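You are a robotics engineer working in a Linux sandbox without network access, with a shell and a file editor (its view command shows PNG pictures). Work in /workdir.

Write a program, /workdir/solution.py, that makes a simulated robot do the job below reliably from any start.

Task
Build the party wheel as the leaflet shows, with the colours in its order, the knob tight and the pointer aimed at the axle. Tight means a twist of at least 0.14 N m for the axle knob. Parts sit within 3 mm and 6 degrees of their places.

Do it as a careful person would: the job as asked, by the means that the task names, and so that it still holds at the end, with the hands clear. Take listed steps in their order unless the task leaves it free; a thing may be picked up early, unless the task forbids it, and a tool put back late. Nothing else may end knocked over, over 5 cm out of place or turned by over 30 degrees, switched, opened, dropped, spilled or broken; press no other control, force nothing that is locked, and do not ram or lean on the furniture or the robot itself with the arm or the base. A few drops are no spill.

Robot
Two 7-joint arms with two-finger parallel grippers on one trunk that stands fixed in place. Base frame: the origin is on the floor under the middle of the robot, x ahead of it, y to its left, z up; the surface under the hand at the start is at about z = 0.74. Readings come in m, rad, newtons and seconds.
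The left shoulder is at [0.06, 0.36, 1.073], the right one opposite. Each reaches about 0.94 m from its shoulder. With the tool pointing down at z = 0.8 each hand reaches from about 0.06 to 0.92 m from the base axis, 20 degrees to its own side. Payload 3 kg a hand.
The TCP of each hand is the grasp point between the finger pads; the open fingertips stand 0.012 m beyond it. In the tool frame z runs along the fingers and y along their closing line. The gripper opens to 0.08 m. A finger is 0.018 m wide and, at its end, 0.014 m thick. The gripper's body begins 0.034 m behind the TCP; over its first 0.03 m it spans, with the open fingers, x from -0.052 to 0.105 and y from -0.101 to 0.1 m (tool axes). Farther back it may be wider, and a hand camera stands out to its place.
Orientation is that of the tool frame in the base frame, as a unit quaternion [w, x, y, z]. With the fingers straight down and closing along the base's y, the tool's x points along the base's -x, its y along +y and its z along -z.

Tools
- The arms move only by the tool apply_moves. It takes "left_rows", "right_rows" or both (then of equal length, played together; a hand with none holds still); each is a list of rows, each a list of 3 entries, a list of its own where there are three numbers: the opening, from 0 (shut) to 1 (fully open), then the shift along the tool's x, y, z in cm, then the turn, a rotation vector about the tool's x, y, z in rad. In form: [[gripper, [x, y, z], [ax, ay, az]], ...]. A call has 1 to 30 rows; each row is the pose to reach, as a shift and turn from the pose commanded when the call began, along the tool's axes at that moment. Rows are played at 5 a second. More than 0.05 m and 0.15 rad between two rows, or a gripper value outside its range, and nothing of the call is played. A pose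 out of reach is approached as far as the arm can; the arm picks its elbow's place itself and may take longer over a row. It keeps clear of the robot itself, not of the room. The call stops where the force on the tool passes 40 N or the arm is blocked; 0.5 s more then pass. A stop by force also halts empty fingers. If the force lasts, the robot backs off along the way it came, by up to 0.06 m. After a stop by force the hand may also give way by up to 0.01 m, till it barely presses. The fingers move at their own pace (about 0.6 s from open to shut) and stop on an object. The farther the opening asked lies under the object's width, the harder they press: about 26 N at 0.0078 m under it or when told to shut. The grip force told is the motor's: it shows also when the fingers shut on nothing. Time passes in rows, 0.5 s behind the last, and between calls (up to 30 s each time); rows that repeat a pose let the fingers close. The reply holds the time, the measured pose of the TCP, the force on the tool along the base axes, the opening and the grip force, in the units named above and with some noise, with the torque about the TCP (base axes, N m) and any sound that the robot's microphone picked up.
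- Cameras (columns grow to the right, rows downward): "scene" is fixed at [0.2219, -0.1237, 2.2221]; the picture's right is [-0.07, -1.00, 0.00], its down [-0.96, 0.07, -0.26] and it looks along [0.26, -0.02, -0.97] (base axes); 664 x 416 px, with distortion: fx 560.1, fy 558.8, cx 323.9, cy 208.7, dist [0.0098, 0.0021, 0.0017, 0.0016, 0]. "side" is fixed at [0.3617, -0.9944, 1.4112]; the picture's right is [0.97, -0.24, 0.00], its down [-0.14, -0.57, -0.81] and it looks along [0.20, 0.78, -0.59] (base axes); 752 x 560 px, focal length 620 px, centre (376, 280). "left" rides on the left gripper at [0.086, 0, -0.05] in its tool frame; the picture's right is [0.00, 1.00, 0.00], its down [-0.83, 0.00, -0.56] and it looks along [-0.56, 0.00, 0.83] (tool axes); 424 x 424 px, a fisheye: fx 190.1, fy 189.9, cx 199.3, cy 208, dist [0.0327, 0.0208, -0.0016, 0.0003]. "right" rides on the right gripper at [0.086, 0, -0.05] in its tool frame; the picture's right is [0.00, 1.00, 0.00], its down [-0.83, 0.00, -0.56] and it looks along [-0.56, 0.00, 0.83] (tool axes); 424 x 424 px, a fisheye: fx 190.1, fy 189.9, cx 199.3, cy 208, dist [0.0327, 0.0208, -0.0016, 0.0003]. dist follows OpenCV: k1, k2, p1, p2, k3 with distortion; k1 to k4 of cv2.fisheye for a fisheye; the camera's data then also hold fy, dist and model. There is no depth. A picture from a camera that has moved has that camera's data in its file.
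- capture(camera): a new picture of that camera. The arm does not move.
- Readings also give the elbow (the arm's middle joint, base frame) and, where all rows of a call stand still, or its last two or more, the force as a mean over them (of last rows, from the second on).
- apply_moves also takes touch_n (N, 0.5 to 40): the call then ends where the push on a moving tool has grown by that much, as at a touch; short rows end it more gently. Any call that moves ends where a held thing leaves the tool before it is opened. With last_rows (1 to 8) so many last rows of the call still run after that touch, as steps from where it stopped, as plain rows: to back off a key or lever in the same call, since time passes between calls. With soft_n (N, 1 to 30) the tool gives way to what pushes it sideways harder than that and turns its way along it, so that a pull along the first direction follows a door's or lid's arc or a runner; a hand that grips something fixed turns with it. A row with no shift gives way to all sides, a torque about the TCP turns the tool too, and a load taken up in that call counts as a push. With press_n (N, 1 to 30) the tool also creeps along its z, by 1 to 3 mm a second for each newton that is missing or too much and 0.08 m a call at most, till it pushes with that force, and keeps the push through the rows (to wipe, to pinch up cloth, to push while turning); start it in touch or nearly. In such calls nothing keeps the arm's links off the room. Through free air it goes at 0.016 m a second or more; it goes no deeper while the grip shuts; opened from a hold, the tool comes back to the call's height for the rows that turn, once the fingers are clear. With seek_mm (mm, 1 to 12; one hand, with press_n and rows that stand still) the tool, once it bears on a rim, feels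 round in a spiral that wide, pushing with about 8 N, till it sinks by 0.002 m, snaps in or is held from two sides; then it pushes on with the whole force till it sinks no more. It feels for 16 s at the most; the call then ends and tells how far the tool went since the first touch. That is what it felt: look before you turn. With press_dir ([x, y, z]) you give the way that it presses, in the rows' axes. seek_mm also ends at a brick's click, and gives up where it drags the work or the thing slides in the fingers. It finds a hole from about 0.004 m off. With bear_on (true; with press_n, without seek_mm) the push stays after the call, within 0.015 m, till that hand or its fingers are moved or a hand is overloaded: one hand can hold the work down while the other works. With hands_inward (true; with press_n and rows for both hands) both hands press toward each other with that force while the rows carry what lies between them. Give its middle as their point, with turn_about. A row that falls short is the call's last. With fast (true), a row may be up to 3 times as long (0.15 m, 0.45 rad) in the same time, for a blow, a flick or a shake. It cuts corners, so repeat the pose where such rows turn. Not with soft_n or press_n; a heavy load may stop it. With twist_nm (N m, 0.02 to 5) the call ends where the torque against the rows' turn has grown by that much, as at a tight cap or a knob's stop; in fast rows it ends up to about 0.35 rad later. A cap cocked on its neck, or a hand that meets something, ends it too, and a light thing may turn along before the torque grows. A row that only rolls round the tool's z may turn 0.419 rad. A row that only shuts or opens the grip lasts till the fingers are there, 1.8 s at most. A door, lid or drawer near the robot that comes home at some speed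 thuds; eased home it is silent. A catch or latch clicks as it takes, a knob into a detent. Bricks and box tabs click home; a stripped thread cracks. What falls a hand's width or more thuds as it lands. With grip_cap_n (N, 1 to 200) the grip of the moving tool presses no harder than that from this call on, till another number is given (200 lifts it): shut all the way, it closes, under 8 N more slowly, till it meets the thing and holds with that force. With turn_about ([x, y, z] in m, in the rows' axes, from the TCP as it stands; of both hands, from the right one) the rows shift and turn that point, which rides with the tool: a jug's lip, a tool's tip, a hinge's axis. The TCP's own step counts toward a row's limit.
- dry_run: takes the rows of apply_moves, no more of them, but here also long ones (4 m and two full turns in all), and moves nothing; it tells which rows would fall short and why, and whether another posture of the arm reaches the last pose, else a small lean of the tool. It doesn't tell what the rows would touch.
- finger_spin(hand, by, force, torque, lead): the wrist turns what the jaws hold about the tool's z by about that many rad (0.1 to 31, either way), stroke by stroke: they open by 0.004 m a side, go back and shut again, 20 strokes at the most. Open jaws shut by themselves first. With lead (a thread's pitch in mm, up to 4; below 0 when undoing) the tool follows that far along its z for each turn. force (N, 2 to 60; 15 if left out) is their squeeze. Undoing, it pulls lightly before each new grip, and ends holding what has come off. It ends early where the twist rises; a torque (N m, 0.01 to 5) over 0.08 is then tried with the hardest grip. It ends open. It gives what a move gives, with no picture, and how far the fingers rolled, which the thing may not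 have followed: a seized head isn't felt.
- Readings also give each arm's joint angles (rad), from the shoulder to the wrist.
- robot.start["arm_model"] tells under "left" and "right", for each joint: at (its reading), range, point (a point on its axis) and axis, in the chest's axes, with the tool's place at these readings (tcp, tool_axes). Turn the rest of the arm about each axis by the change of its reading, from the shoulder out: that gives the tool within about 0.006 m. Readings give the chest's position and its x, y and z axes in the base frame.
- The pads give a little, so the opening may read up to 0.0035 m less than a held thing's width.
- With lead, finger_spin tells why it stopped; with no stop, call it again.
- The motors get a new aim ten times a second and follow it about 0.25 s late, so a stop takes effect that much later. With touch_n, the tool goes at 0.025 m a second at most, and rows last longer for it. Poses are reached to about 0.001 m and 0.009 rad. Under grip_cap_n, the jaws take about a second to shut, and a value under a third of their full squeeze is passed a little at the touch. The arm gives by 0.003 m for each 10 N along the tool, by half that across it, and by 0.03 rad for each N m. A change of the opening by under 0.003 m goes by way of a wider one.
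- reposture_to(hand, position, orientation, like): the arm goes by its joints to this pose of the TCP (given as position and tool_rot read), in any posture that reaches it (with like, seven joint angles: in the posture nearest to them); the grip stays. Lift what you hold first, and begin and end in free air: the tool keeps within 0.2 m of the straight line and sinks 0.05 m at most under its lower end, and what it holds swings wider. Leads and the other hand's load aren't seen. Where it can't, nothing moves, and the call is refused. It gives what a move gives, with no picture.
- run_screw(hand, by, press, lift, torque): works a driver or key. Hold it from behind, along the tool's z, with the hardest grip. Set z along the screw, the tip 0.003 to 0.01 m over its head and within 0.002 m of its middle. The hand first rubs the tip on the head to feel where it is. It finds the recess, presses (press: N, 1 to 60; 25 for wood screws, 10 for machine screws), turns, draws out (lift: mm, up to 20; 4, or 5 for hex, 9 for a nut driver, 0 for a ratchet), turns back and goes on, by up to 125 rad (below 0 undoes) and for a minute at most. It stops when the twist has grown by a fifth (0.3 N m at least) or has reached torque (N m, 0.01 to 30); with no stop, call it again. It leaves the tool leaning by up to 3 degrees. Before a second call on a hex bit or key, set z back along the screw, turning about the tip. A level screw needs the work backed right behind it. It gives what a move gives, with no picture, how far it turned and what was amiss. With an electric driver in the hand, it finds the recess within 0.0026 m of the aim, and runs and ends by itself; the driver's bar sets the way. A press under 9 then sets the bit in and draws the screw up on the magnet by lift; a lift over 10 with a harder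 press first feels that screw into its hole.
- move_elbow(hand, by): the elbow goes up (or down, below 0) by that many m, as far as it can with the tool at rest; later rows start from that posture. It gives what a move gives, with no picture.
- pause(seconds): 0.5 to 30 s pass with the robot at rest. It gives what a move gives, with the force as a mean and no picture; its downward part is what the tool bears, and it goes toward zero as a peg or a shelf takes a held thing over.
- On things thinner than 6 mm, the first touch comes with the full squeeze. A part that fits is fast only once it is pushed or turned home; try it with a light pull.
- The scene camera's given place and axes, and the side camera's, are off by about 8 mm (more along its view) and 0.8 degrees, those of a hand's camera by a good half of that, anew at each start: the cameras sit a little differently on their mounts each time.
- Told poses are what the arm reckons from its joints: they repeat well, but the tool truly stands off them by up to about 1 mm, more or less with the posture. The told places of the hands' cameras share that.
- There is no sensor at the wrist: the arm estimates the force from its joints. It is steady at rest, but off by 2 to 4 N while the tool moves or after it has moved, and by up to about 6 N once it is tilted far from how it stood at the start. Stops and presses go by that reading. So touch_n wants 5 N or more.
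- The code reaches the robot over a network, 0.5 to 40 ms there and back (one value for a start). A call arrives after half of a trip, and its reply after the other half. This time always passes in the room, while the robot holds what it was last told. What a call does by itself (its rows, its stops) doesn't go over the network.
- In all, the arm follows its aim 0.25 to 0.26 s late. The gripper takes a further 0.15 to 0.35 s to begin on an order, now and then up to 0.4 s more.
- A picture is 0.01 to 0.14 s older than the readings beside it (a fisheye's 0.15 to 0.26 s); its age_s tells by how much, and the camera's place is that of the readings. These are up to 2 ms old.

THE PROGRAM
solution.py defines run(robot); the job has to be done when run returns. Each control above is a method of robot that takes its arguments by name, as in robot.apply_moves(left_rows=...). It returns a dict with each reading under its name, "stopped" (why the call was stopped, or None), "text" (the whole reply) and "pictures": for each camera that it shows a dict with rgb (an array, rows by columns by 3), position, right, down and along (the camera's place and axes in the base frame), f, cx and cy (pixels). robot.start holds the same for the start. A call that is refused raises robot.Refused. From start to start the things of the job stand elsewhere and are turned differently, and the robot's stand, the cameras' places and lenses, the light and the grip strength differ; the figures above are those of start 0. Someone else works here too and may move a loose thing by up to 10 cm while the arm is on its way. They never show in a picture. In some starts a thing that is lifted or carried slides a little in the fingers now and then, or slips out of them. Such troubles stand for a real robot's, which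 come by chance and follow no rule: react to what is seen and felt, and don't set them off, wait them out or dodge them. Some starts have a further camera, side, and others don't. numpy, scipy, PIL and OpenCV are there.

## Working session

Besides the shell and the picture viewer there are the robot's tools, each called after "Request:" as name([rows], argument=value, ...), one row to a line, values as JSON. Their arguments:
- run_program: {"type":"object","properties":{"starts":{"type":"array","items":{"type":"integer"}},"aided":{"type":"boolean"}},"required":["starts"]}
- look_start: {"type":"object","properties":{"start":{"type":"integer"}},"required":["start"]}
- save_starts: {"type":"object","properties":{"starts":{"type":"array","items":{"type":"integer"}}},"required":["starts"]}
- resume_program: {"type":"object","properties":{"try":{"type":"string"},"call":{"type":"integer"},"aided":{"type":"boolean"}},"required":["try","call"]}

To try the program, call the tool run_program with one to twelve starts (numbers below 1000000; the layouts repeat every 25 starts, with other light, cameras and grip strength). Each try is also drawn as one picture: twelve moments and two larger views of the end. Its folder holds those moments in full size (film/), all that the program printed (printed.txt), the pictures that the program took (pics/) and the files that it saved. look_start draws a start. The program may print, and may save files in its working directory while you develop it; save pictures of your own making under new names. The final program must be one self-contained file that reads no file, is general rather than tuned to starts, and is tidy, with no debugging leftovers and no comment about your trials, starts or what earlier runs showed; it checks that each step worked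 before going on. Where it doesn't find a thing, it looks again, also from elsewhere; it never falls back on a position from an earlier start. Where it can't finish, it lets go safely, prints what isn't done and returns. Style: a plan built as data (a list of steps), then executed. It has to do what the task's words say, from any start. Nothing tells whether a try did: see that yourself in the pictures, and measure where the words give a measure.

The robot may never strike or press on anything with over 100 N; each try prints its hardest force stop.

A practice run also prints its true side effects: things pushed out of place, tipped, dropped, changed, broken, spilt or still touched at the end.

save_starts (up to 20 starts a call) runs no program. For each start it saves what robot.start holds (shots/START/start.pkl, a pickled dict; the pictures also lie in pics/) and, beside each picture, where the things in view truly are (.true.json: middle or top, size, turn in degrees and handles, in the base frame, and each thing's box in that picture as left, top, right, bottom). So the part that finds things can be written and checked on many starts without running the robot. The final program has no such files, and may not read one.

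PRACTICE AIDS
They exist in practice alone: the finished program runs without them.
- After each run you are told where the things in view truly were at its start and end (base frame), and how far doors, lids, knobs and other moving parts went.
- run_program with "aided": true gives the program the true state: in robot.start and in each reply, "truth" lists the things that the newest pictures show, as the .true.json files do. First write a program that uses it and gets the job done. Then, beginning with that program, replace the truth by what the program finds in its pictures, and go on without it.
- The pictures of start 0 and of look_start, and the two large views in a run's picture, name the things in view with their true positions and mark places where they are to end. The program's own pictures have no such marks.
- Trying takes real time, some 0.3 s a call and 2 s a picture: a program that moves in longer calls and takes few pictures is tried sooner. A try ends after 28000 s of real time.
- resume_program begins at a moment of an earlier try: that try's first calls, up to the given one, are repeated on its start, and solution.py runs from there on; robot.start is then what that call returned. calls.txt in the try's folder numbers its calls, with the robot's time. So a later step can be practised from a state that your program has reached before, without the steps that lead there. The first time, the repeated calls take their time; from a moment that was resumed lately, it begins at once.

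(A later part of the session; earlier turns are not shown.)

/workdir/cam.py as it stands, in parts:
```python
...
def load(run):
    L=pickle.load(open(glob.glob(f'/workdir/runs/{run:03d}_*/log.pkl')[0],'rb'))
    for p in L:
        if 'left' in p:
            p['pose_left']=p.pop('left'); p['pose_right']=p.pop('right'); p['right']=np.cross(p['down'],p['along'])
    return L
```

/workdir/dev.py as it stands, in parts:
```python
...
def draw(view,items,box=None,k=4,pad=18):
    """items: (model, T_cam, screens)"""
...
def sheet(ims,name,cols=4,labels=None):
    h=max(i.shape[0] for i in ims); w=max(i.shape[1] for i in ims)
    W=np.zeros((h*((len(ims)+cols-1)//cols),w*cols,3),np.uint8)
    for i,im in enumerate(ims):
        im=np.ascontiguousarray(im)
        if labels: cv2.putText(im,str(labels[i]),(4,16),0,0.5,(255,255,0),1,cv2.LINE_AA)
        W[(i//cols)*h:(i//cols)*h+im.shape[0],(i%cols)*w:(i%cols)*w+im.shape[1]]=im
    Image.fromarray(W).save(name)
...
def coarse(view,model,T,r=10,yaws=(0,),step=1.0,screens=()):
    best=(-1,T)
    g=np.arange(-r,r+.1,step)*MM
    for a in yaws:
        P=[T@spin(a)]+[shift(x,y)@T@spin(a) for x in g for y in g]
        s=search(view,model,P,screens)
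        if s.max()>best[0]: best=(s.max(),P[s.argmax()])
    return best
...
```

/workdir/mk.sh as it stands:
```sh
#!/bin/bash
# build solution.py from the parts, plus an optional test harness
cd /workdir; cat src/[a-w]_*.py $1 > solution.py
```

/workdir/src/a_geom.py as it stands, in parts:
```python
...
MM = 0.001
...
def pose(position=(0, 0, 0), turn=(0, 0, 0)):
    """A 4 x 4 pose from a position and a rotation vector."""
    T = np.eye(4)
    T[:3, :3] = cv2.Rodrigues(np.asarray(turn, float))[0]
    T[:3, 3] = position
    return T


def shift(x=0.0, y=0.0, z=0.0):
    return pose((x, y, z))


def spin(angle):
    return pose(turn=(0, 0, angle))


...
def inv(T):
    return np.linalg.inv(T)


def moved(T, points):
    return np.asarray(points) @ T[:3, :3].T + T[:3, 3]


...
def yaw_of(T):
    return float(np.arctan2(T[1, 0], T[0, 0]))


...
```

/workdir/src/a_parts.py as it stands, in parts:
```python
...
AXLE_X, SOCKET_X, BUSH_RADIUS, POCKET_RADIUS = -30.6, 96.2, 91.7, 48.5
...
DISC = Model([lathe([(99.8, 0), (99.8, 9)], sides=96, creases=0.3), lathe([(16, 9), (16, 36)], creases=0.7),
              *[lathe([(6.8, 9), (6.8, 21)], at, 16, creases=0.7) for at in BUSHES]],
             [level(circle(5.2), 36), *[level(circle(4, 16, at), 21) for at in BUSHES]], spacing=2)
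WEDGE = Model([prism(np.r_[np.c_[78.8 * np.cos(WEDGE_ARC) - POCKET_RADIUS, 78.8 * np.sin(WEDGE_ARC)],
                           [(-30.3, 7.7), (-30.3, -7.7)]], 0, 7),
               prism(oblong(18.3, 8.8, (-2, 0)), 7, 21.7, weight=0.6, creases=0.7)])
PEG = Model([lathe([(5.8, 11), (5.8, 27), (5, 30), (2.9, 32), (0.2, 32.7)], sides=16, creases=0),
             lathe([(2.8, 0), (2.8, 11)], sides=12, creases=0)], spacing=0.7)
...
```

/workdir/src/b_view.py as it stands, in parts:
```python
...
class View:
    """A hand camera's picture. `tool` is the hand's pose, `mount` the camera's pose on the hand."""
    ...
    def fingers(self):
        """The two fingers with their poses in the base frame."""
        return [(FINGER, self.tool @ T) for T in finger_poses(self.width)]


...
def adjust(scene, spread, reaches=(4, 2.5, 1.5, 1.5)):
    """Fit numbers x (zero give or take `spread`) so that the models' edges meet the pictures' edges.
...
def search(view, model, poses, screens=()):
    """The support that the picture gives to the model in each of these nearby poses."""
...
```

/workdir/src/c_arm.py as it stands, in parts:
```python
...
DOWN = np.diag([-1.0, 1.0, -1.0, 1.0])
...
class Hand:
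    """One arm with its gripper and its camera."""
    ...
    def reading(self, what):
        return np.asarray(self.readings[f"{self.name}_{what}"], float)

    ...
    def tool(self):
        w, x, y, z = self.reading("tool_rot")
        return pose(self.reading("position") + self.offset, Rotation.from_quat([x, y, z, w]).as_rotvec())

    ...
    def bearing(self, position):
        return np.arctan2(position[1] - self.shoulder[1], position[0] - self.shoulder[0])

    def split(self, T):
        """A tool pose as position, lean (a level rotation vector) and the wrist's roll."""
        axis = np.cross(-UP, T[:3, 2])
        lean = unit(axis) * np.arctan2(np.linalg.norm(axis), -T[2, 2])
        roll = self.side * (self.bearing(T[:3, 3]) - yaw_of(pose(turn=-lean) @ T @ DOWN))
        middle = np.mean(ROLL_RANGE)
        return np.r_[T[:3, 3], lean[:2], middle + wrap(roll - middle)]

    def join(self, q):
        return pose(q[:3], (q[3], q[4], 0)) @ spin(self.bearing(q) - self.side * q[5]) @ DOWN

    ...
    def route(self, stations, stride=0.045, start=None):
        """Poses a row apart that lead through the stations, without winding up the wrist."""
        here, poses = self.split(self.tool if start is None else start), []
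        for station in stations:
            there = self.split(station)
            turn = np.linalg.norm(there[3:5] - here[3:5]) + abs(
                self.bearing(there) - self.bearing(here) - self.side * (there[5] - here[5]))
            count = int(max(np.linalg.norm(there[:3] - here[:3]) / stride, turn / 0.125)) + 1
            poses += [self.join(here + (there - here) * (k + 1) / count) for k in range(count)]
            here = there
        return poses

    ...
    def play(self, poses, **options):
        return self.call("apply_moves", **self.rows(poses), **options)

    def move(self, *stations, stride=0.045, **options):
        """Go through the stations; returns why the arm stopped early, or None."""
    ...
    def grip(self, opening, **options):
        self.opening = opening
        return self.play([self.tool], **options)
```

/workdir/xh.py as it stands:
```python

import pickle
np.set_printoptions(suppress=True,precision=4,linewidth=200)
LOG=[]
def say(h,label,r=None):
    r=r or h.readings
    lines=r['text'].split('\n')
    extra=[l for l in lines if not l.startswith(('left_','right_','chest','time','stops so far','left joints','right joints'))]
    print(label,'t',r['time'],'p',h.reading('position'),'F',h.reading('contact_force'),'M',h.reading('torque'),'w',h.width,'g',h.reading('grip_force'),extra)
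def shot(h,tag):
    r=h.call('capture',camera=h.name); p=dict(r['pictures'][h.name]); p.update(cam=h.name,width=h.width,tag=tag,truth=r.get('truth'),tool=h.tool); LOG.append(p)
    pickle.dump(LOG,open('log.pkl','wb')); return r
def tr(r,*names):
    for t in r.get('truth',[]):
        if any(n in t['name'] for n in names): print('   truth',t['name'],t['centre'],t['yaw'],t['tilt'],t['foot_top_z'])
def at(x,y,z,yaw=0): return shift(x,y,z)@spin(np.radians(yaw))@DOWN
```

View /workdir/runs/007_start10/film.png

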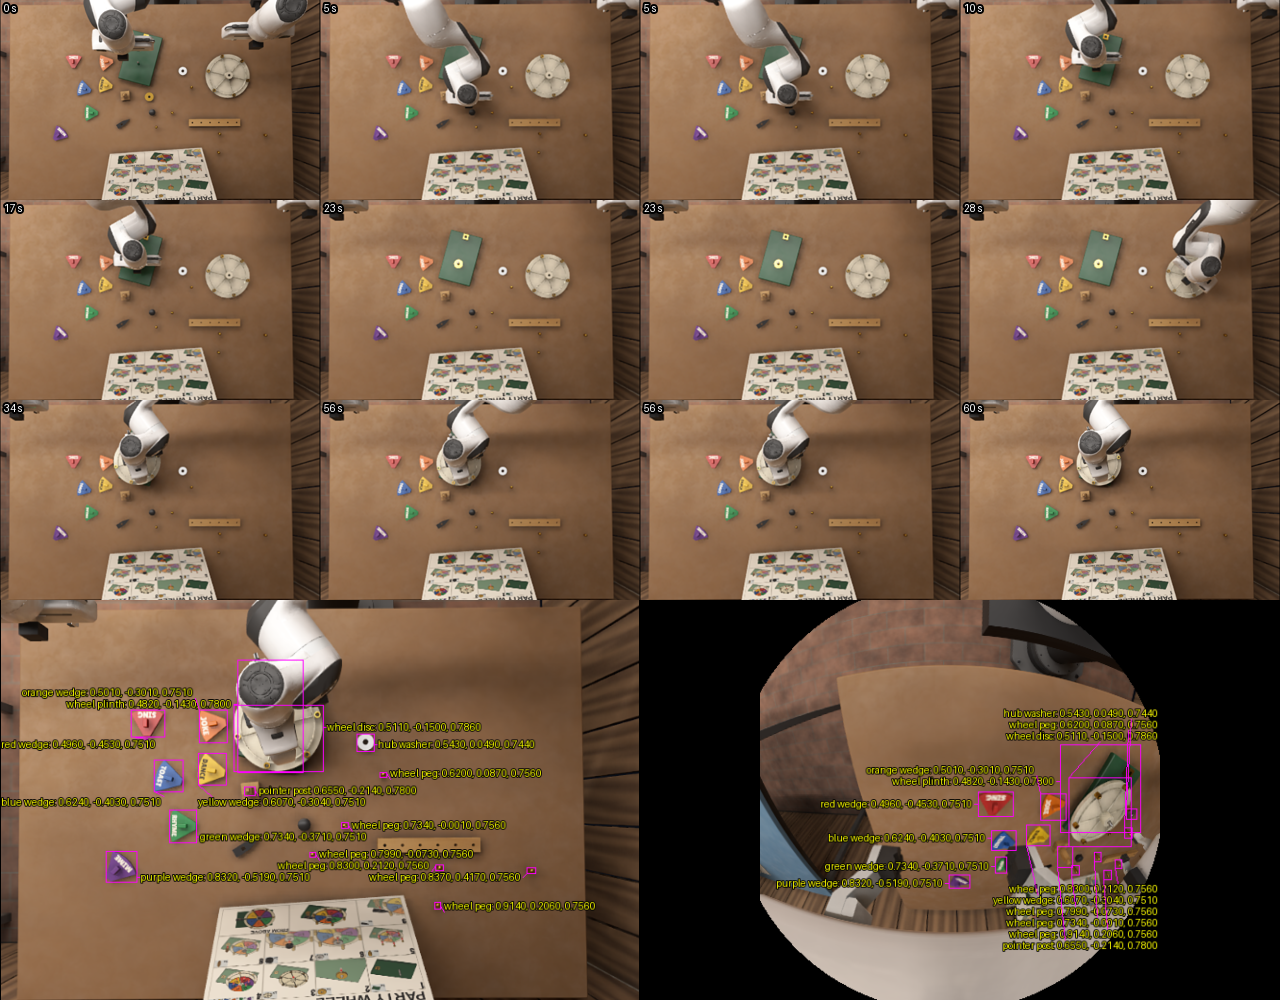

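```bash
cd /workdir && cat >> xh.py <<'EOF'
import time
_call=Hand.call
TIMES=[]
def timed(self,control,**k):
    t=time.time(); s=self.readings['time']; r=_call(self,control,**k); TIMES.append((control,round(time.time()-t,2),round(self.readings['time']-s,2),[a for a in k if 'rows' not in a])); return r
Hand.call=timed
def locate(h,model,T,yaw=True,r=4,yaws=(0,),tag=''):
    rr=shot(h,tag); v=View(rr['pictures'][h.name],h.width,h.mount); h.offset=v.tool[:3,3]-h.reading('position')
    g=np.arange(-r,r+.1,1)*MM; best=(-1,T)
    for a in yaws:
        P=[T@spin(a)]+[shift(x,y)@T@spin(a) for x in g for y in g]; s=search(v,model,P)
        if s.max()>best[0]: best=(s.max(),P[s.argmax()])
    T=best[1]; C=inv(v.camera); F=[(m,C@S) for m,S in v.fingers()]
    f=lambda x: shift(x[0],x[1])@T@spin(x[2])
    x,s=adjust(lambda x:[(v,model,C@f(x),F)],[.003,.003,.05 if yaw else 1e-6])
    T=f(x); print('  located',tag,T[:3,3],np.degrees(yaw_of(T)).round(2),'support',np.round(s,2)); return T,rr
def hands(robot):
    rd=dict(robot.start); L,R=Hand(robot,rd,'left'),Hand(robot,rd,'right')
    ML,MR,_=pickle.load(open('/workdir/m10b.pkl','rb')); L.mount=ML; R.mount=shift(z=-.0023)@MR
    return L,R
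def yawed(T,dz,yaw=0): return shift(z=dz)@T@spin(np.radians(yaw))@DOWN
EOF
cat > x3.py <<'EOF'

def run(robot):
    L,R=hands(robot)
    L.move(at(.35,.45,1.0))
    h=R
    D=pose((0.511,-0.1505,0.768),(0,0,np.radians(-75)))
    for name,W in (('red',pose((0.4955,-0.4535,0.74),(0,0,np.radians(179.7)))),('orange',pose((0.501,-0.301,0.74),(0,0,np.radians(-81))))):
        h.opening=0.02
        y=0 if np.cos(yaw_of(W))>0 else 180
        G=shift(-.002,0,.0215)@spin(np.radians(y))@DOWN
        h.move(shift(z=.11)@W@G)
        W,r=locate(h,WEDGE,W,yaws=np.radians([-2,0,2]),tag=name); tr(r,name)
        h.move(shift(z=.02)@W@G); h.move(W@G,stride=.01); h.grip(0); say(h,'gripped')
        h.move(shift(z=.12)@W@G)
        k=2 if name=='red' else 1
        goal=lambda: D@spin(np.radians(30+60*k))@shift(POCKET_RADIUS*MM,0,.009)
        h.move(shift(z=.08)@goal()@G)
        D,r=locate(h,DISC,D,yaws=np.radians([-4,-2,0,2,4]),tag='disc'); tr(r,'disc',name)
        h.move(shift(z=.008)@goal()@G); say(h,'above'); shot(h,'above')
        h.move(shift(z=-.003)@goal()@G,stride=.002,touch_n=6); say(h,'down'); tr(shot(h,'down'),'disc',name)
        h.play([h.tool]*5,press_n=12); say(h,'press'); tr(shot(h,'pressed'),'disc',name)
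        T=h.tool.copy()
        h.move(shift(z=.003)@T,stride=.001,touch_n=6); say(h,'pull'); tr(shot(h,'pulled'),'disc',name)
        h.move(T); h.grip(0.02); h.move(shift(z=.07)@T); tr(shot(h,'left'),'disc',name)
    R.move(at(.35,-.55,1.0))
    h=L
    for k,(x,y) in enumerate(((.6198,.0871),(.734,-.001))):
        h.opening=0.03
        P=shift(x,y,.74); G=shift(z=.027)@DOWN
        h.move(shift(z=.1)@P@G); h.move(shift(z=.04)@P@G)
        P,r=locate(h,PEG,P,yaw=False,tag='peg')
        h.move(P@G,stride=.015); h.grip(0); say(h,'gripped'); shot(h,'peg held')
        h.move(shift(z=.1)@P@G)
        goal=lambda: shift(*moved(D@spin(np.radians(60*(2+k))),[BUSH_RADIUS*MM,0,.010]))
        h.move(shift(z=.06)@goal()@G)
        D,r=locate(h,DISC,D,yaws=np.radians([-4,-2,0,2,4]),tag='disc'); tr(r,'disc')
        h.move(shift(z=.015)@goal()@G); say(h,'above'); shot(h,'above')
        h.move(shift(.0012*k,0,-.003)@goal()@G,stride=.003,touch_n=6); say(h,'down'); print(goal()[:3,3]); tr(shot(h,'down'),'disc','peg')
        h.play([h.tool]*5,press_n=12); say(h,'press'); tr(shot(h,'pressed'),'disc','peg')
        T=h.tool.copy()
        h.move(shift(z=.003)@T,stride=.001,touch_n=6); say(h,'pull'); tr(shot(h,'pulled'),'disc','peg')
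        h.move(T); h.grip(0.03); h.move(shift(z=.07)@T); tr(shot(h,'left'),'disc','peg')
    for t in TIMES: print(t)
EOF
cat xh.py x3.py > xx.py && ./mk.sh xx.py
```

```text
(no output)
```

Request:
resume_program(try="007_start10", call=38, aided=true)

```text
start 10: the program crashed; ended at 60 s after 1 calls; force stops 0; side effects: none; picture: runs/008_start10/film.png
truly, at the start (base frame, m): wheel plinth middle [0.484, -0.144, 0.78], turned 165.0 degrees; bearing ring middle [0.661, -0.105, 0.745], turned -73.0 degrees; wheel disc middle [0.567, 0.254, 0.758], turned -44.0 degrees; red wedge middle [0.496, -0.453, 0.751], turned -91.0 degrees; wheel peg middle [0.83, 0.212, 0.756], turned -113.0 degrees; yellow wedge middle [0.607, -0.304, 0.751], turned -11.0 degrees; wheel peg middle [0.837, 0.417, 0.756], turned 97.0 degrees; blue wedge middle [0.624, -0.403, 0.751], turned -16.0 degrees; wheel peg middle [0.799, -0.073, 0.756], turned -59.0 degrees; orange wedge middle [0.501, -0.301, 0.751], turned 9.0 degrees; wheel peg middle [0.734, -0.001, 0.756], turned -93.0 degrees; green wedge middle [0.734, -0.371, 0.751], turned -2.0 degrees; wheel peg middle [0.914, 0.206, 0.756], turned -27.0 degrees; purple wedge middle [0.832, -0.519, 0.751], turned -135.0 degrees; wheel peg middle [0.62, 0.087, 0.756], turned -17.0 degrees; hub washer middle [0.543, 0.049, 0.744], turned 48.0 degrees
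truly, at the end (base frame, m): wheel plinth middle [0.482, -0.143, 0.78], turned 165.0 degrees; bearing ring middle [0.511, -0.151, 0.763], turned -73.0 degrees; wheel disc middle [0.511, -0.15, 0.786], turned -75.0 degrees; red wedge middle [0.496, -0.453, 0.751], turned -91.0 degrees; wheel peg middle [0.83, 0.212, 0.756], turned -113.0 degrees; yellow wedge middle [0.607, -0.304, 0.751], turned -11.0 degrees; wheel peg middle [0.837, 0.417, 0.756], turned 97.0 degrees; blue wedge middle [0.624, -0.403, 0.751], turned -16.0 degrees; wheel peg middle [0.799, -0.073, 0.756], turned -59.0 degrees; orange wedge middle [0.501, -0.301, 0.751], turned 9.0 degrees; wheel peg middle [0.734, -0.001, 0.756], turned -93.0 degrees; green wedge middle [0.734, -0.371, 0.751], turned -2.0 degrees; wheel peg middle [0.914, 0.206, 0.756], turned -27.0 degrees; purple wedge middle [0.832, -0.519, 0.751], turned -135.0 degrees; wheel peg middle [0.62, 0.087, 0.756], turned -17.0 degrees; hub washer middle [0.543, 0.049, 0.744], turned 48.0 degrees
Traceback (most recent call last):
  File "solution.py", line 407, in call
    reply = getattr(self.robot, control)(**arguments)
Refused: row 13 steps farther than a row can; nothing moved

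The above exception was the direct cause of the following exception:

Traceback (most recent call last):
  File "solution.py", line 515, in run
    L.move(at(.35,.45,1.0))
    ~~~~~~^^^^^^^^^^^^^^^^^
  File "solution.py", line 467, in move
    stopped = self.play(part, **options)["stopped"]
              ~~~~~~~~~^^^^^^^^^^^^^^^^^
  File "solution.py", line 460, in play
    return self.call("apply_moves", **self.rows(poses), **options)
           ~~~~~~~~~^^^^^^^^^^^^^^^^^^^^^^^^^^^^^^^^^^^^^^^^^^^^^^
  File "solution.py", line 495, in timed
    t=time.time(); s=self.readings['time']; r=_call(self,control,**k); TIMES.append((control,round(time.time()-t,2),round(self.readings['time']-s,2),[a for a in k if 'rows' not in a])); return r
                                              ~~~~~^^^^^^^^^^^^^^^^^^
  File "solution.py", line 409, in call
    raise Trouble(f"{control} was refused: {refusal}") from refusal
<run_path>.Trouble: apply_moves was refused: row 13 steps farther than a row can; nothing moved
```

```bash
cd /workdir; ls runs; cat runs/008*/printed.txt | cut -c1-330
```

```text
003_start0
004_start0
005_start10
006_start23
007_start10
008_start10
Traceback (most recent call last):
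  File "solution.py", line 407, in call
    reply = getattr(self.robot, control)(**arguments)
Refused: row 13 steps farther than a row can; nothing moved

The above exception was the direct cause of the following exception:

Traceback (most recent call last):
  File "solution.py", line 515, in run
    L.move(at(.35,.45,1.0))
    ~~~~~~^^^^^^^^^^^^^^^^^
  File "solution.py", line 467, in move
    stopped = self.play(part, **options)["stopped"]
              ~~~~~~~~~^^^^^^^^^^^^^^^^^
  File "solution.py", line 460, in play
    return self.call("apply_moves", **self.rows(poses), **options)
           ~~~~~~~~~^^^^^^^^^^^^^^^^^^^^^^^^^^^^^^^^^^^^^^^^^^^^^^
  File "solution.py", line 495, in timed
    t=time.time(); s=self.readings['time']; r=_call(self,control,**k); TIMES.append((control,round(time.time()-t,2),round(self.readings['time']-s,2),[a for a in k if 'rows' not in a])); return r
                                              ~~~~~^^^^^^^^^^^^^^^^^^
  File "solution.py", line 409, in call
    raise Trouble(f"{control} was refused: {refusal}") from refusal
<run_path>.Trouble: apply_moves was refused: row 13 steps farther than a row can; nothing moved
```

```bash
cd /workdir && python - <<'EOF'
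s=open('src/c_arm.py').read()
old=s[s.index("            there = self.split(station)\n"):s.index("            here = there\n")]
new='''            there = self.split(station)
            line = here + (there - here) * np.linspace(0, 1, 21)[:, None]
            yaws = np.array([self.bearing(q) - self.side * q[5] for q in line])
            turn = np.linalg.norm(there[3:5] - here[3:5]) + 20 * np.abs(np.diff(yaws)).max()
            count = int(max(np.linalg.norm(there[:3] - here[:3]) / stride, turn / 0.14)) + 1
            poses += [self.join(here + (there - here) * (k + 1) / count) for k in range(count)]
'''
open('src/c_arm.py','w').write(s.replace(old,new))
EOF
cat xh.py x3.py > xx.py && ./mk.sh xx.py
```

```text
(no output)
```

Request:
resume_program(try="007_start10", call=38, aided=true)

```text
start 10: the program ran to its end; ended at 142 s after 84 calls; force stops 0; side effects: none; picture: runs/009_start10/film.png
truly, at the start (base frame, m): wheel plinth middle [0.484, -0.144, 0.78], turned 165.0 degrees; bearing ring middle [0.661, -0.105, 0.745], turned -73.0 degrees; wheel disc middle [0.567, 0.254, 0.758], turned -44.0 degrees; red wedge middle [0.496, -0.453, 0.751], turned -91.0 degrees; wheel peg middle [0.83, 0.212, 0.756], turned -113.0 degrees; yellow wedge middle [0.607, -0.304, 0.751], turned -11.0 degrees; wheel peg middle [0.837, 0.417, 0.756], turned 97.0 degrees; blue wedge middle [0.624, -0.403, 0.751], turned -16.0 degrees; wheel peg middle [0.799, -0.073, 0.756], turned -59.0 degrees; orange wedge middle [0.501, -0.301, 0.751], turned 9.0 degrees; wheel peg middle [0.734, -0.001, 0.756], turned -93.0 degrees; green wedge middle [0.734, -0.371, 0.751], turned -2.0 degrees; wheel peg middle [0.914, 0.206, 0.756], turned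 -27.0 degrees; purple wedge middle [0.832, -0.519, 0.751], turned -135.0 degrees; wheel peg middle [0.62, 0.087, 0.756], turned -17.0 degrees; hub washer middle [0.543, 0.049, 0.744], turned 48.0 degrees
truly, at the end (base frame, m): wheel plinth middle [0.482, -0.143, 0.78], turned 165.0 degrees; wheel disc middle [0.511, -0.151, 0.786], turned -75.0 degrees; red wedge middle [0.525, -0.104, 0.788], turned 164.0 degrees; wheel peg middle [0.83, 0.212, 0.756], turned -113.0 degrees; yellow wedge middle [0.607, -0.304, 0.751], turned -11.0 degrees; wheel peg middle [0.837, 0.417, 0.756], turned 97.0 degrees; blue wedge middle [0.624, -0.403, 0.751], turned -16.0 degrees; wheel peg middle [0.799, -0.073, 0.756], turned -59.0 degrees; orange wedge middle [0.556, -0.14, 0.802], turned 104.0 degrees; wheel peg middle [0.488, -0.062, 0.793], turned -94.0 degrees; green wedge middle [0.734, -0.371, 0.751], turned -2.0 degrees; wheel peg middle [0.914, 0.206, 0.756], turned -27.0 degrees; purple wedge middle [0.832, -0.519, 0.751], turned -135.0 degrees; wheel peg middle [0.577, -0.087, 0.793], turned -16.0 degrees; hub washer middle [0.543, 0.049, 0.744], turned 48.0 degrees; pointer post middle [0.655, -0.214, 0.78], turned -86.0 degrees
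ture', 0.9, 0.0, ['camera'])
('apply_moves', 2.93, 2.0, ['touch_n'])
('capture', 0.89, 0.0, ['camera'])
('apply_moves', 2.75, 1.6, ['press_n'])
('capture', 0.89, 0.0, ['camera'])
('apply_moves', 1.9, 1.4, ['touch_n'])
('capture', 1.29, 0.0, ['camera'])
('apply_moves', 1.0, 0.7, [])
('apply_moves', 2.02, 1.9, [])
('apply_moves', 0.74, 0.9, [])
('capture', 0.95, 0.0, ['camera'])
('apply_moves', 1.22, 1.6, [])
('capture', 1.27, 0.0, ['camera'])
('apply_moves', 0.96, 1.2, [])
('apply_moves', 0.71, 1.0, [])
('apply_moves', 1.03, 1.1, [])
('apply_moves', 1.6, 1.3, [])
('apply_moves', 3.73, 3.1, [])
('capture', 1.52, 0.0, ['camera'])
('apply_moves', 1.67, 1.1, [])
('capture', 1.06, 0.0, ['camera'])
('apply_moves', 2.27, 1.2, ['touch_n'])
('capture', 1.06, 0.0, ['camera'])
('apply_moves', 2.78, 1.6, ['press_n'])
('capture', 1.0, 0.0, ['camera'])
('apply_moves', 2.39, 1.4, ['touch_n'])
('capture', 1.49, 0.0, ['camera'])
('apply_moves', 1.25, 0.7, [])
('apply_moves', 2.59, 1.6, [])
('apply_moves', 1.1, 0.9, [])
('capture', 0.96, 0.0, ['camera'])
('apply_moves', 2.37, 3.6, [])
('apply_moves', 2.63, 2.7, [])
('apply_moves', 1.19, 1.7, [])
('capture', 1.09, 0.0, ['camera'])
('apply_moves', 1.0, 1.2, [])
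('apply_moves', 1.62, 1.2, [])
('capture', 0.83, 0.0, ['camera'])
('apply_moves', 1.44, 1.3, [])
('apply_moves', 1.58, 1.4, [])
('capture', 0.99, 0.0, ['camera'])
('apply_moves', 1.21, 1.0, [])
('capture', 0.99, 0.0, ['camera'])
('apply_moves', 2.86, 1.8, ['touch_n'])
('capture', 1.41, 0.0, ['camera'])
('apply_moves', 3.09, 1.5, ['press_n'])
('capture', 1.0, 0.0, ['camera'])
('apply_moves', 1.94, 1.4, ['touch_n'])
('capture', 1.01, 0.0, ['camera'])
('apply_moves', 1.18, 0.8, [])
('apply_moves', 3.02, 2.0, [])
('apply_moves', 1.0, 1.1, [])
('capture', 1.32, 0.0, ['camera'])
('apply_moves', 1.39, 1.3, [])
('apply_moves', 0.83, 1.0, [])
('capture', 0.96, 0.0, ['camera'])
('apply_moves', 1.15, 1.2, [])
('apply_moves', 1.37, 1.1, [])
('capture', 0.96, 0.0, ['camera'])
('apply_moves', 2.06, 1.2, [])
('apply_moves', 2.88, 1.9, [])
('capture', 1.68, 0.0, ['camera'])
('apply_moves', 1.14, 0.8, [])
('capture', 1.02, 0.0, ['camera'])
('apply_moves', 3.26, 2.0, ['touch_n'])
('capture', 1.01, 0.0, ['camera'])
('apply_moves', 2.82, 1.6, ['press_n'])
('capture', 0.98, 0.0, ['camera'])
('apply_moves', 2.31, 1.4, ['touch_n'])
('capture', 0.99, 0.0, ['camera'])
('apply_moves', 1.27, 0.8, [])
('apply_moves', 2.35, 1.4, [])
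('apply_moves', 1.65, 0.9, [])
('capture', 0.92, 0.0, ['camera'])
```

```bash
cd /workdir; ls runs; grep -v "^('" runs/009*/printed.txt | grep -v "truth wheel peg.*0.756" | cut -c1-330;  grep "^('" runs/009*/printed.txt | tr '\n' ' ' | sed 's/apply_moves/m/g; s/, \[\]//g'
```

```text
003_start0
004_start0
005_start10
006_start23
007_start10
008_start10
009_start10
  located red [ 0.4967 -0.4534  0.74  ] 179.03 support [0.63]
   truth red wedge [0.496, -0.453, 0.751] -91.0 0 [0.74, 0.762]
gripped t 70.2 p [ 0.4989 -0.4537  0.7614] F [0.6 1.9 1. ] M [-0.21  0.27  0.02] w 0.0093 g 30.0 []
  located disc [ 0.5111 -0.1496  0.768 ] -75.02 support [0.42]
   truth wheel disc [0.511, -0.15, 0.786] -75.0 0 [0.768, 0.804]
   truth red wedge [0.525, -0.103, 0.87] 165.0 0 [0.859, 0.881]
above t 76.1 p [ 0.5233 -0.1054  0.8065] F [-0.5  1.2  1.2] M [-0.23 -0.04  0.26] w 0.0093 g 29.2 []
down t 78.1 p [ 0.5232 -0.1053  0.7983] F [1.3 1.  0.7] M [-0.02  0.08  0.16] w 0.0093 g 30.2 ["stopped in row 6 (right hand): the force on the tool changed by as much as was asked; the commanded pose now lies on the row's line, as far along as the tool got"]
   truth wheel disc [0.511, -0.15, 0.786] -75.0 0 [0.768, 0.804]
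   truth red wedge [0.524, -0.102, 0.788] 165.0 0 [0.777, 0.799]
press t 79.7 p [ 0.5237 -0.1047  0.7974] F [-0.8 -1.  12.5] M [-0.06  0.15  0.2 ] w 0.0093 g 30.0 []
   truth wheel disc [0.511, -0.15, 0.786] -75.0 1 [0.765, 0.807]
   truth red wedge [0.524, -0.102, 0.787] 165.0 1 [0.775, 0.799]
pull t 81.1 p [ 0.5236 -0.1048  0.7975] F [1.2 0.3 5.1] M [0.04 0.01 0.19] w 0.0093 g 29.8 []
   truth wheel disc [0.511, -0.15, 0.786] -75.0 1 [0.765, 0.807]
   truth red wedge [0.524, -0.102, 0.787] 165.0 1 [0.776, 0.799]
   truth wheel disc [0.511, -0.15, 0.786] -75.0 0 [0.768, 0.804]
   truth red wedge [0.524, -0.103, 0.788] 165.0 0 [0.777, 0.799]
  located orange [ 0.5009 -0.3039  0.74  ] -80.8 support [0.65]
   truth orange wedge [0.501, -0.301, 0.751] 9.0 0 [0.74, 0.762]
gripped t 89.5 p [ 0.5008 -0.3022  0.7613] F [1.2 1.3 1.2] M [-0.14 -0.06  0.25] w 0.0093 g 29.5 []
  located disc [ 0.5112 -0.1501  0.768 ] -75.24 support [0.51]
   truth wheel disc [0.511, -0.15, 0.786] -75.0 0 [0.768, 0.804]
   truth orange wedge [0.556, -0.138, 0.867] 105.0 0 [0.856, 0.879]
above t 95.0 p [ 0.5584 -0.1379  0.8118] F [ 0.4  3.2 14.8] M [-0.18  0.16  0.12] w 0.0096 g 30.0 []
down t 96.2 p [ 0.5583 -0.1384  0.8118] F [0.2 2.  3.2] M [-0.16 -0.1   0.25] w 0.0093 g 30.1 ["stopped in row 3 (right hand): the force on the tool changed by as much as was asked; the commanded pose now lies on the row's line, as far along as the tool got"]
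   truth wheel disc [0.511, -0.15, 0.786] -75.0 1 [0.767, 0.806]
   truth orange wedge [0.555, -0.139, 0.801] 105.0 27 [0.777, 0.825]
press t 97.8 p [ 0.5586 -0.1382  0.8115] F [-0.5  1.  11.6] M [-0.03  0.18  0.19] w 0.0093 g 29.3 []
   truth wheel disc [0.511, -0.15, 0.786] -75.0 1 [0.766, 0.807]
   truth orange wedge [0.555, -0.139, 0.801] 105.0 28 [0.777, 0.825]
pull t 99.2 p [ 0.5583 -0.1383  0.8118] F [2.  2.1 4.6] M [-0.02 -0.3   0.16] w 0.0093 g 29.8 []
   truth wheel disc [0.511, -0.15, 0.786] -75.0 1 [0.766, 0.806]
   truth orange wedge [0.555, -0.139, 0.801] 105.0 27 [0.777, 0.825]
   truth wheel disc [0.511, -0.151, 0.786] -75.0 0 [0.768, 0.804]
   truth orange wedge [0.555, -0.139, 0.802] 105.0 26 [0.778, 0.826]
  located peg [0.6207 0.0876 0.74  ] 0.0 support [0.52]
gripped t 112.8 p [0.6195 0.0872 0.767 ] F [ 0.6 -0.1  0.5] M [0.17 0.02 0.05] w 0.011 g 29.9 []
  located disc [ 0.5122 -0.1509  0.768 ] -74.54 support [0.49]
   truth wheel disc [0.511, -0.151, 0.786] -75.0 0 [0.768, 0.804]
above t 116.5 p [ 0.5755 -0.0862  0.8201] F [ 0.1 -0.6 -1.1] M [ 0.13  0.12 -0.01] w 0.011 g 30.1 []
down t 118.3 p [ 0.5758 -0.0857  0.8026] F [ 1.2  2.4 -2. ] M [-0.16  0.12  0.03] w 0.011 g 29.8 []
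[ 0.5765 -0.0856  0.778 ]
   truth wheel disc [0.511, -0.15, 0.786] -75.0 1 [0.766, 0.807]
   truth wheel peg [0.576, -0.086, 0.792] -17.0 0 [0.776, 0.809]
press t 119.8 p [ 0.5779 -0.0873  0.8006] F [ 1.2  2.5 11.5] M [-0.09  0.19  0.  ] w 0.011 g 30.0 []
   truth wheel disc [0.511, -0.15, 0.787] -77.0 3 [0.763, 0.811]
   truth wheel peg [0.578, -0.088, 0.79] -17.0 1 [0.774, 0.807]
pull t 121.2 p [ 0.5775 -0.087   0.8007] F [2.7 1.3 6.4] M [-0.02  0.31 -0.01] w 0.011 g 29.7 []
   truth wheel disc [0.511, -0.15, 0.787] -76.0 3 [0.763, 0.811]
   truth wheel peg [0.577, -0.087, 0.79] -17.0 0 [0.774, 0.807]
   truth wheel disc [0.511, -0.151, 0.786] -76.0 0 [0.768, 0.804]
   truth wheel peg [0.577, -0.088, 0.793] -17.0 0 [0.777, 0.81]
  located peg [ 0.7368 -0.0021  0.74  ] 0.0 support [0.51]
gripped t 129.7 p [ 0.7362 -0.0026  0.7675] F [0.2 1.2 0.2] M [-0.08  0.1   0.03] w 0.011 g 29.9 []
  located disc [ 0.5107 -0.1501  0.768 ] -76.23 support [0.51]
   truth wheel disc [0.511, -0.151, 0.786] -76.0 0 [0.768, 0.804]
above t 133.6 p [ 0.4892 -0.0618  0.8213] F [-0.9 -1.4  1.2] M [ 0.21 -0.11  0.06] w 0.011 g 30.3 []
down t 135.6 p [ 0.4893 -0.0617  0.8018] F [-0.4  0.2  1.3] M [ 0.08 -0.05  0.13] w 0.011 g 29.7 []
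[ 0.4888 -0.061   0.778 ]
   truth wheel disc [0.511, -0.15, 0.787] -75.0 2 [0.764, 0.81]
   truth wheel peg [0.487, -0.062, 0.791] -93.0 1 [0.774, 0.807]
   truth wheel peg [0.576, -0.086, 0.792] -16.0 2 [0.775, 0.809]
press t 137.2 p [ 0.49   -0.0614  0.801 ] F [-1.   0.1  9.9] M [0.09 0.01 0.17] w 0.011 g 29.7 []
   truth wheel disc [0.511, -0.15, 0.787] -75.0 3 [0.764, 0.81]
   truth wheel peg [0.488, -0.062, 0.79] -94.0 0 [0.774, 0.807]
   truth wheel peg [0.576, -0.086, 0.792] -16.0 3 [0.775, 0.809]
pull t 138.6 p [ 0.4898 -0.0615  0.8011] F [-0.1  0.7  4.5] M [0.07 0.02 0.18] w 0.011 g 29.4 []
   truth wheel disc [0.511, -0.151, 0.787] -75.0 3 [0.764, 0.809]
   truth wheel peg [0.488, -0.062, 0.79] -94.0 1 [0.774, 0.807]
   truth wheel peg [0.576, -0.086, 0.792] -16.0 3 [0.775, 0.809]
   truth wheel disc [0.511, -0.151, 0.786] -75.0 0 [0.768, 0.804]
   truth wheel peg [0.488, -0.062, 0.793] -94.0 0 [0.777, 0.81]
   truth wheel peg [0.577, -0.087, 0.793] -16.0 0 [0.777, 0.81]
('m', 4.15, 4.5) ('m', 1.75, 2.3) ('capture', 1.45, 0.0, ['camera']) ('m', 1.37, 2.0) ('m', 0.69, 0.9) ('m', 0.9, 1.0) ('m', 1.4, 1.1) ('m', 4.61, 3.7) ('capture', 1.5, 0.0, ['camera']) ('m', 1.38, 1.1) ('capture', 0.9, 0.0, ['camera']) ('m', 2.93, 2.0, ['touch_n']) ('capture', 0.89, 0.0, ['camera']) ('m', 2.75, 1.6, ['press_n']) ('capture', 0.89, 0.0, ['camera']) ('m', 1.9, 1.4, ['touch_n']) ('capture', 1.29, 0.0, ['camera']) ('m', 1.0, 0.7) ('m', 2.02, 1.9) ('m', 0.74, 0.9) ('capture', 0.95, 0.0, ['camera']) ('m', 1.22, 1.6) ('capture', 1.27, 0.0, ['camera']) ('m', 0.96, 1.2) ('m', 0.71, 1.0) ('m', 1.03, 1.1) ('m', 1.6, 1.3) ('m', 3.73, 3.1) ('capture', 1.52, 0.0, ['camera']) ('m', 1.67, 1.1) ('capture', 1.06, 0.0, ['camera']) ('m', 2.27, 1.2, ['touch_n']) ('capture', 1.06, 0.0, ['camera'])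 ('m', 2.78, 1.6, ['press_n']) ('capture', 1.0, 0.0, ['camera']) ('m', 2.39, 1.4, ['touch_n']) ('capture', 1.49, 0.0, ['camera']) ('m', 1.25, 0.7) ('m', 2.59, 1.6) ('m', 1.1, 0.9) ('capture', 0.96, 0.0, ['camera']) ('m', 2.37, 3.6) ('m', 2.63, 2.7) ('m', 1.19, 1.7) ('capture', 1.09, 0.0, ['camera']) ('m', 1.0, 1.2) ('m', 1.62, 1.2) ('capture', 0.83, 0.0, ['camera']) ('m', 1.44, 1.3) ('m', 1.58, 1.4) ('capture', 0.99, 0.0, ['camera']) ('m', 1.21, 1.0) ('capture', 0.99, 0.0, ['camera']) ('m', 2.86, 1.8, ['touch_n']) ('capture', 1.41, 0.0, ['camera']) ('m', 3.09, 1.5, ['press_n']) ('capture', 1.0, 0.0, ['camera']) ('m', 1.94, 1.4, ['touch_n']) ('capture', 1.01, 0.0, ['camera']) ('m', 1.18, 0.8) ('m', 3.02, 2.0) ('m', 1.0, 1.1) ('capture', 1.32, 0.0, ['camera']) ('m', 1.39, 1.3) ('m', 0.83, 1.0) ('capture', 0.96, 0.0, ['camera']) ('m', 1.15, 1.2) ('m', 1.37, 1.1) ('capture', 0.96, 0.0, ['camera']) ('m', 2.06, 1.2) ('m', 2.88, 1.9) ('capture', 1.68, 0.0, ['camera']) ('m', 1.14, 0.8) ('capture', 1.02, 0.0, ['camera']) ('m', 3.26, 2.0, ['touch_n']) ('capture', 1.01, 0.0, ['camera']) ('m', 2.82, 1.6, ['press_n']) ('capture', 0.98, 0.0, ['camera']) ('m', 2.31, 1.4, ['touch_n']) ('capture', 0.99, 0.0, ['camera']) ('m', 1.27, 0.8) ('m', 2.35, 1.4) ('m', 1.65, 0.9) ('capture', 0.92, 0.0, ['camera']) 
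```

```bash
cd /workdir && cat > t7.py <<'EOF'
from dev import *
L=pickle.load(open('runs/009_start10/log.pkl','rb'))
print([(i,p['tag'],round(p['age_s'],2)) for i,p in enumerate(L)])
idx=[1,2,6,7,8,9,14,15,16,17,18,22]
sheet([np.clip(L[i]['rgb']*1.2,0,255).astype(np.uint8) for i in idx],'v/a.png',4,[f"{i} {L[i]['tag']}" for i in idx])
EOF
python t7.py
```

```text
[(0, 'red', 0.2), (1, 'disc', 0.23), (2, 'above', 0.22), (3, 'down', 0.2), (4, 'pressed', 0.22), (5, 'pulled', 0.22), (6, 'left', 0.22), (7, 'orange', 0.23), (8, 'disc', 0.19), (9, 'above', 0.22), (10, 'down', 0.23), (11, 'pressed', 0.21), (12, 'pulled', 0.22), (13, 'left', 0.21), (14, 'peg', 0.21), (15, 'peg held', 0.22), (16, 'disc', 0.22), (17, 'above', 0.21), (18, 'down', 0.2), (19, 'pressed', 0.2), (20, 'pulled', 0.21), (21, 'left', 0.2), (22, 'peg', 0.22), (23, 'peg held', 0.2), (24, 'disc', 0.2), (25, 'above', 0.21), (26, 'down', 0.23), (27, 'pressed', 0.21), (28, 'pulled', 0.2), (29, 'left', 0.19)]
```

View /workdir/v/a.png

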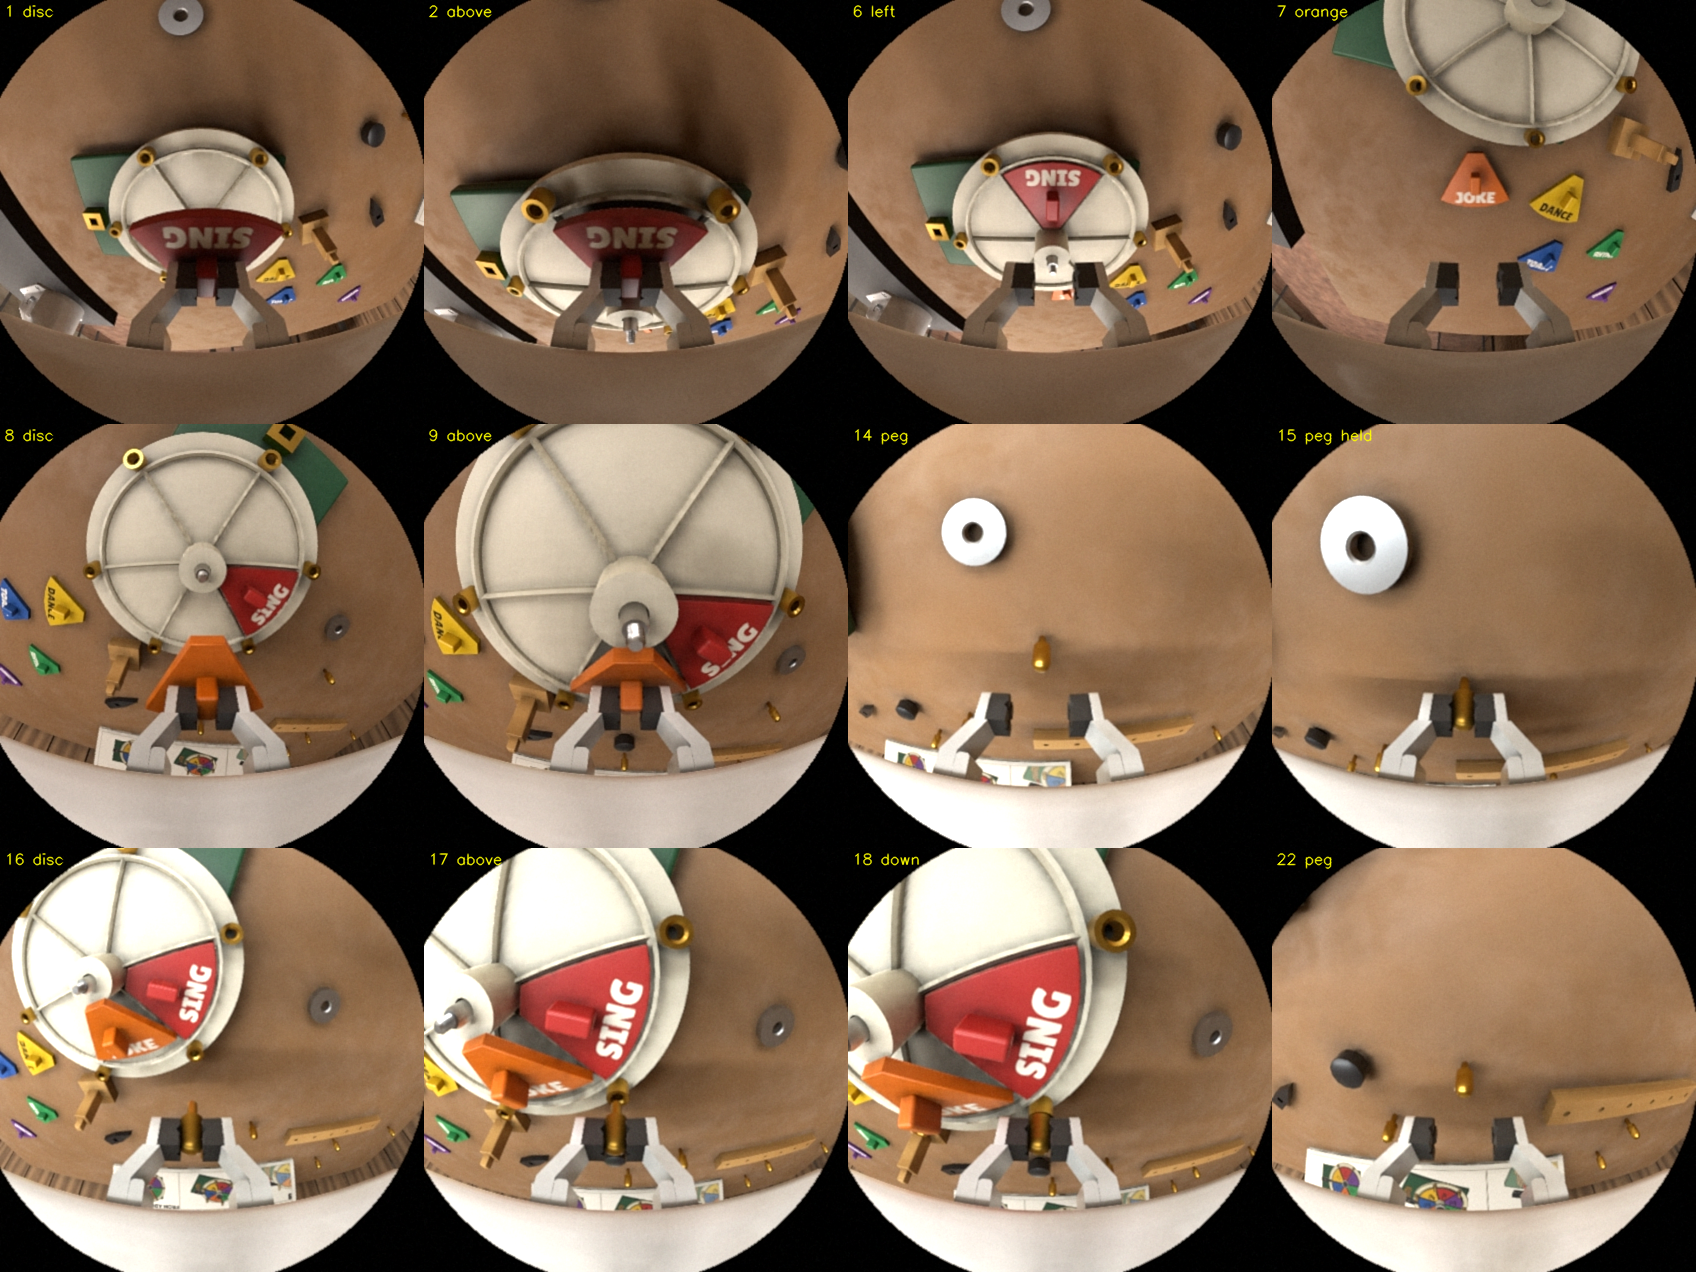

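```bash
cd /workdir && cat > t7.py <<'EOF'
from dev import *
L=pickle.load(open('runs/009_start10/log.pkl','rb'))
ML,MR,_=pickle.load(open('m10b.pkl','rb')); MR=shift(z=-.0023)@MR
V=[View(p,p['width'],ML if p['cam']=='left' else MR) for p in L]
ims=[]
def fit(i,model,T,yaw=True,z=1e-6):
    v=V[i]; T=coarse(v,model,T,4)[1]; C=inv(v.camera); F=[(m,C@S) for m,S in v.fingers()]
    f=lambda x: shift(x[0],x[1],x[3])@T@spin(x[2])
    x,s=adjust(lambda x:[(v,model,C@f(x),F)],[.003,.003,.05 if yaw else 1e-6,z]); T=f(x)
    print(i,(T[:3,3]*1000).round(1),np.degrees(yaw_of(T)).round(1),s)
    ims.append(draw(v,[(model,C@T,F)],k=420,pad=10)); return T
fit(0,WEDGE,pose((0.4955,-0.4535,0.74),(0,0,np.pi)))
fit(7,WEDGE,pose((0.501,-0.301,0.74),(0,0,np.radians(-81))))
fit(14,PEG,shift(.62,.087,.74),0)
fit(22,PEG,shift(.734,-.001,.74),0)
for i in (1,8): fit(i,WEDGE,V[i].tool@inv(shift(-.002,0,.0215)@spin(np.pi if i==1 else 0)@DOWN),z=.002)
for i in (15,16): fit(i,PEG,V[i].tool@inv(shift(z=.027)@DOWN),0,z=.002); print(V[i].tool[:3,3]*1000)
sheet(ims,'v/a.png',4)
EOF
python t7.py
```

```text
0 [ 496.7 -453.4  740. ] 179.0 [np.float64(0.629740642957793)]
7 [ 500.9 -303.9  740. ] -80.8 [np.float64(0.6481421594852624)]
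14 [620.7  87.6 740. ] 0.0 [np.float64(0.5229060981550385)]
22 [736.8  -2.1 740. ] 0.0 [np.float64(0.5064243695063348)]
1 [ 525.  -102.3  858.9] 75.0 [np.float64(0.5867053752501091)]
8 [ 554.9 -137.9  856.5] 14.5 [np.float64(0.5191923189420229)]
15 [622.   87.4 738.7] 0.1 [np.float64(0.3694780137725309)]
[619.833  87.789 766.555]
16 [579.8 -86.1 837.2] -0.1 [np.float64(0.37391687709350363)]
[576.951 -85.629 865.487]
```

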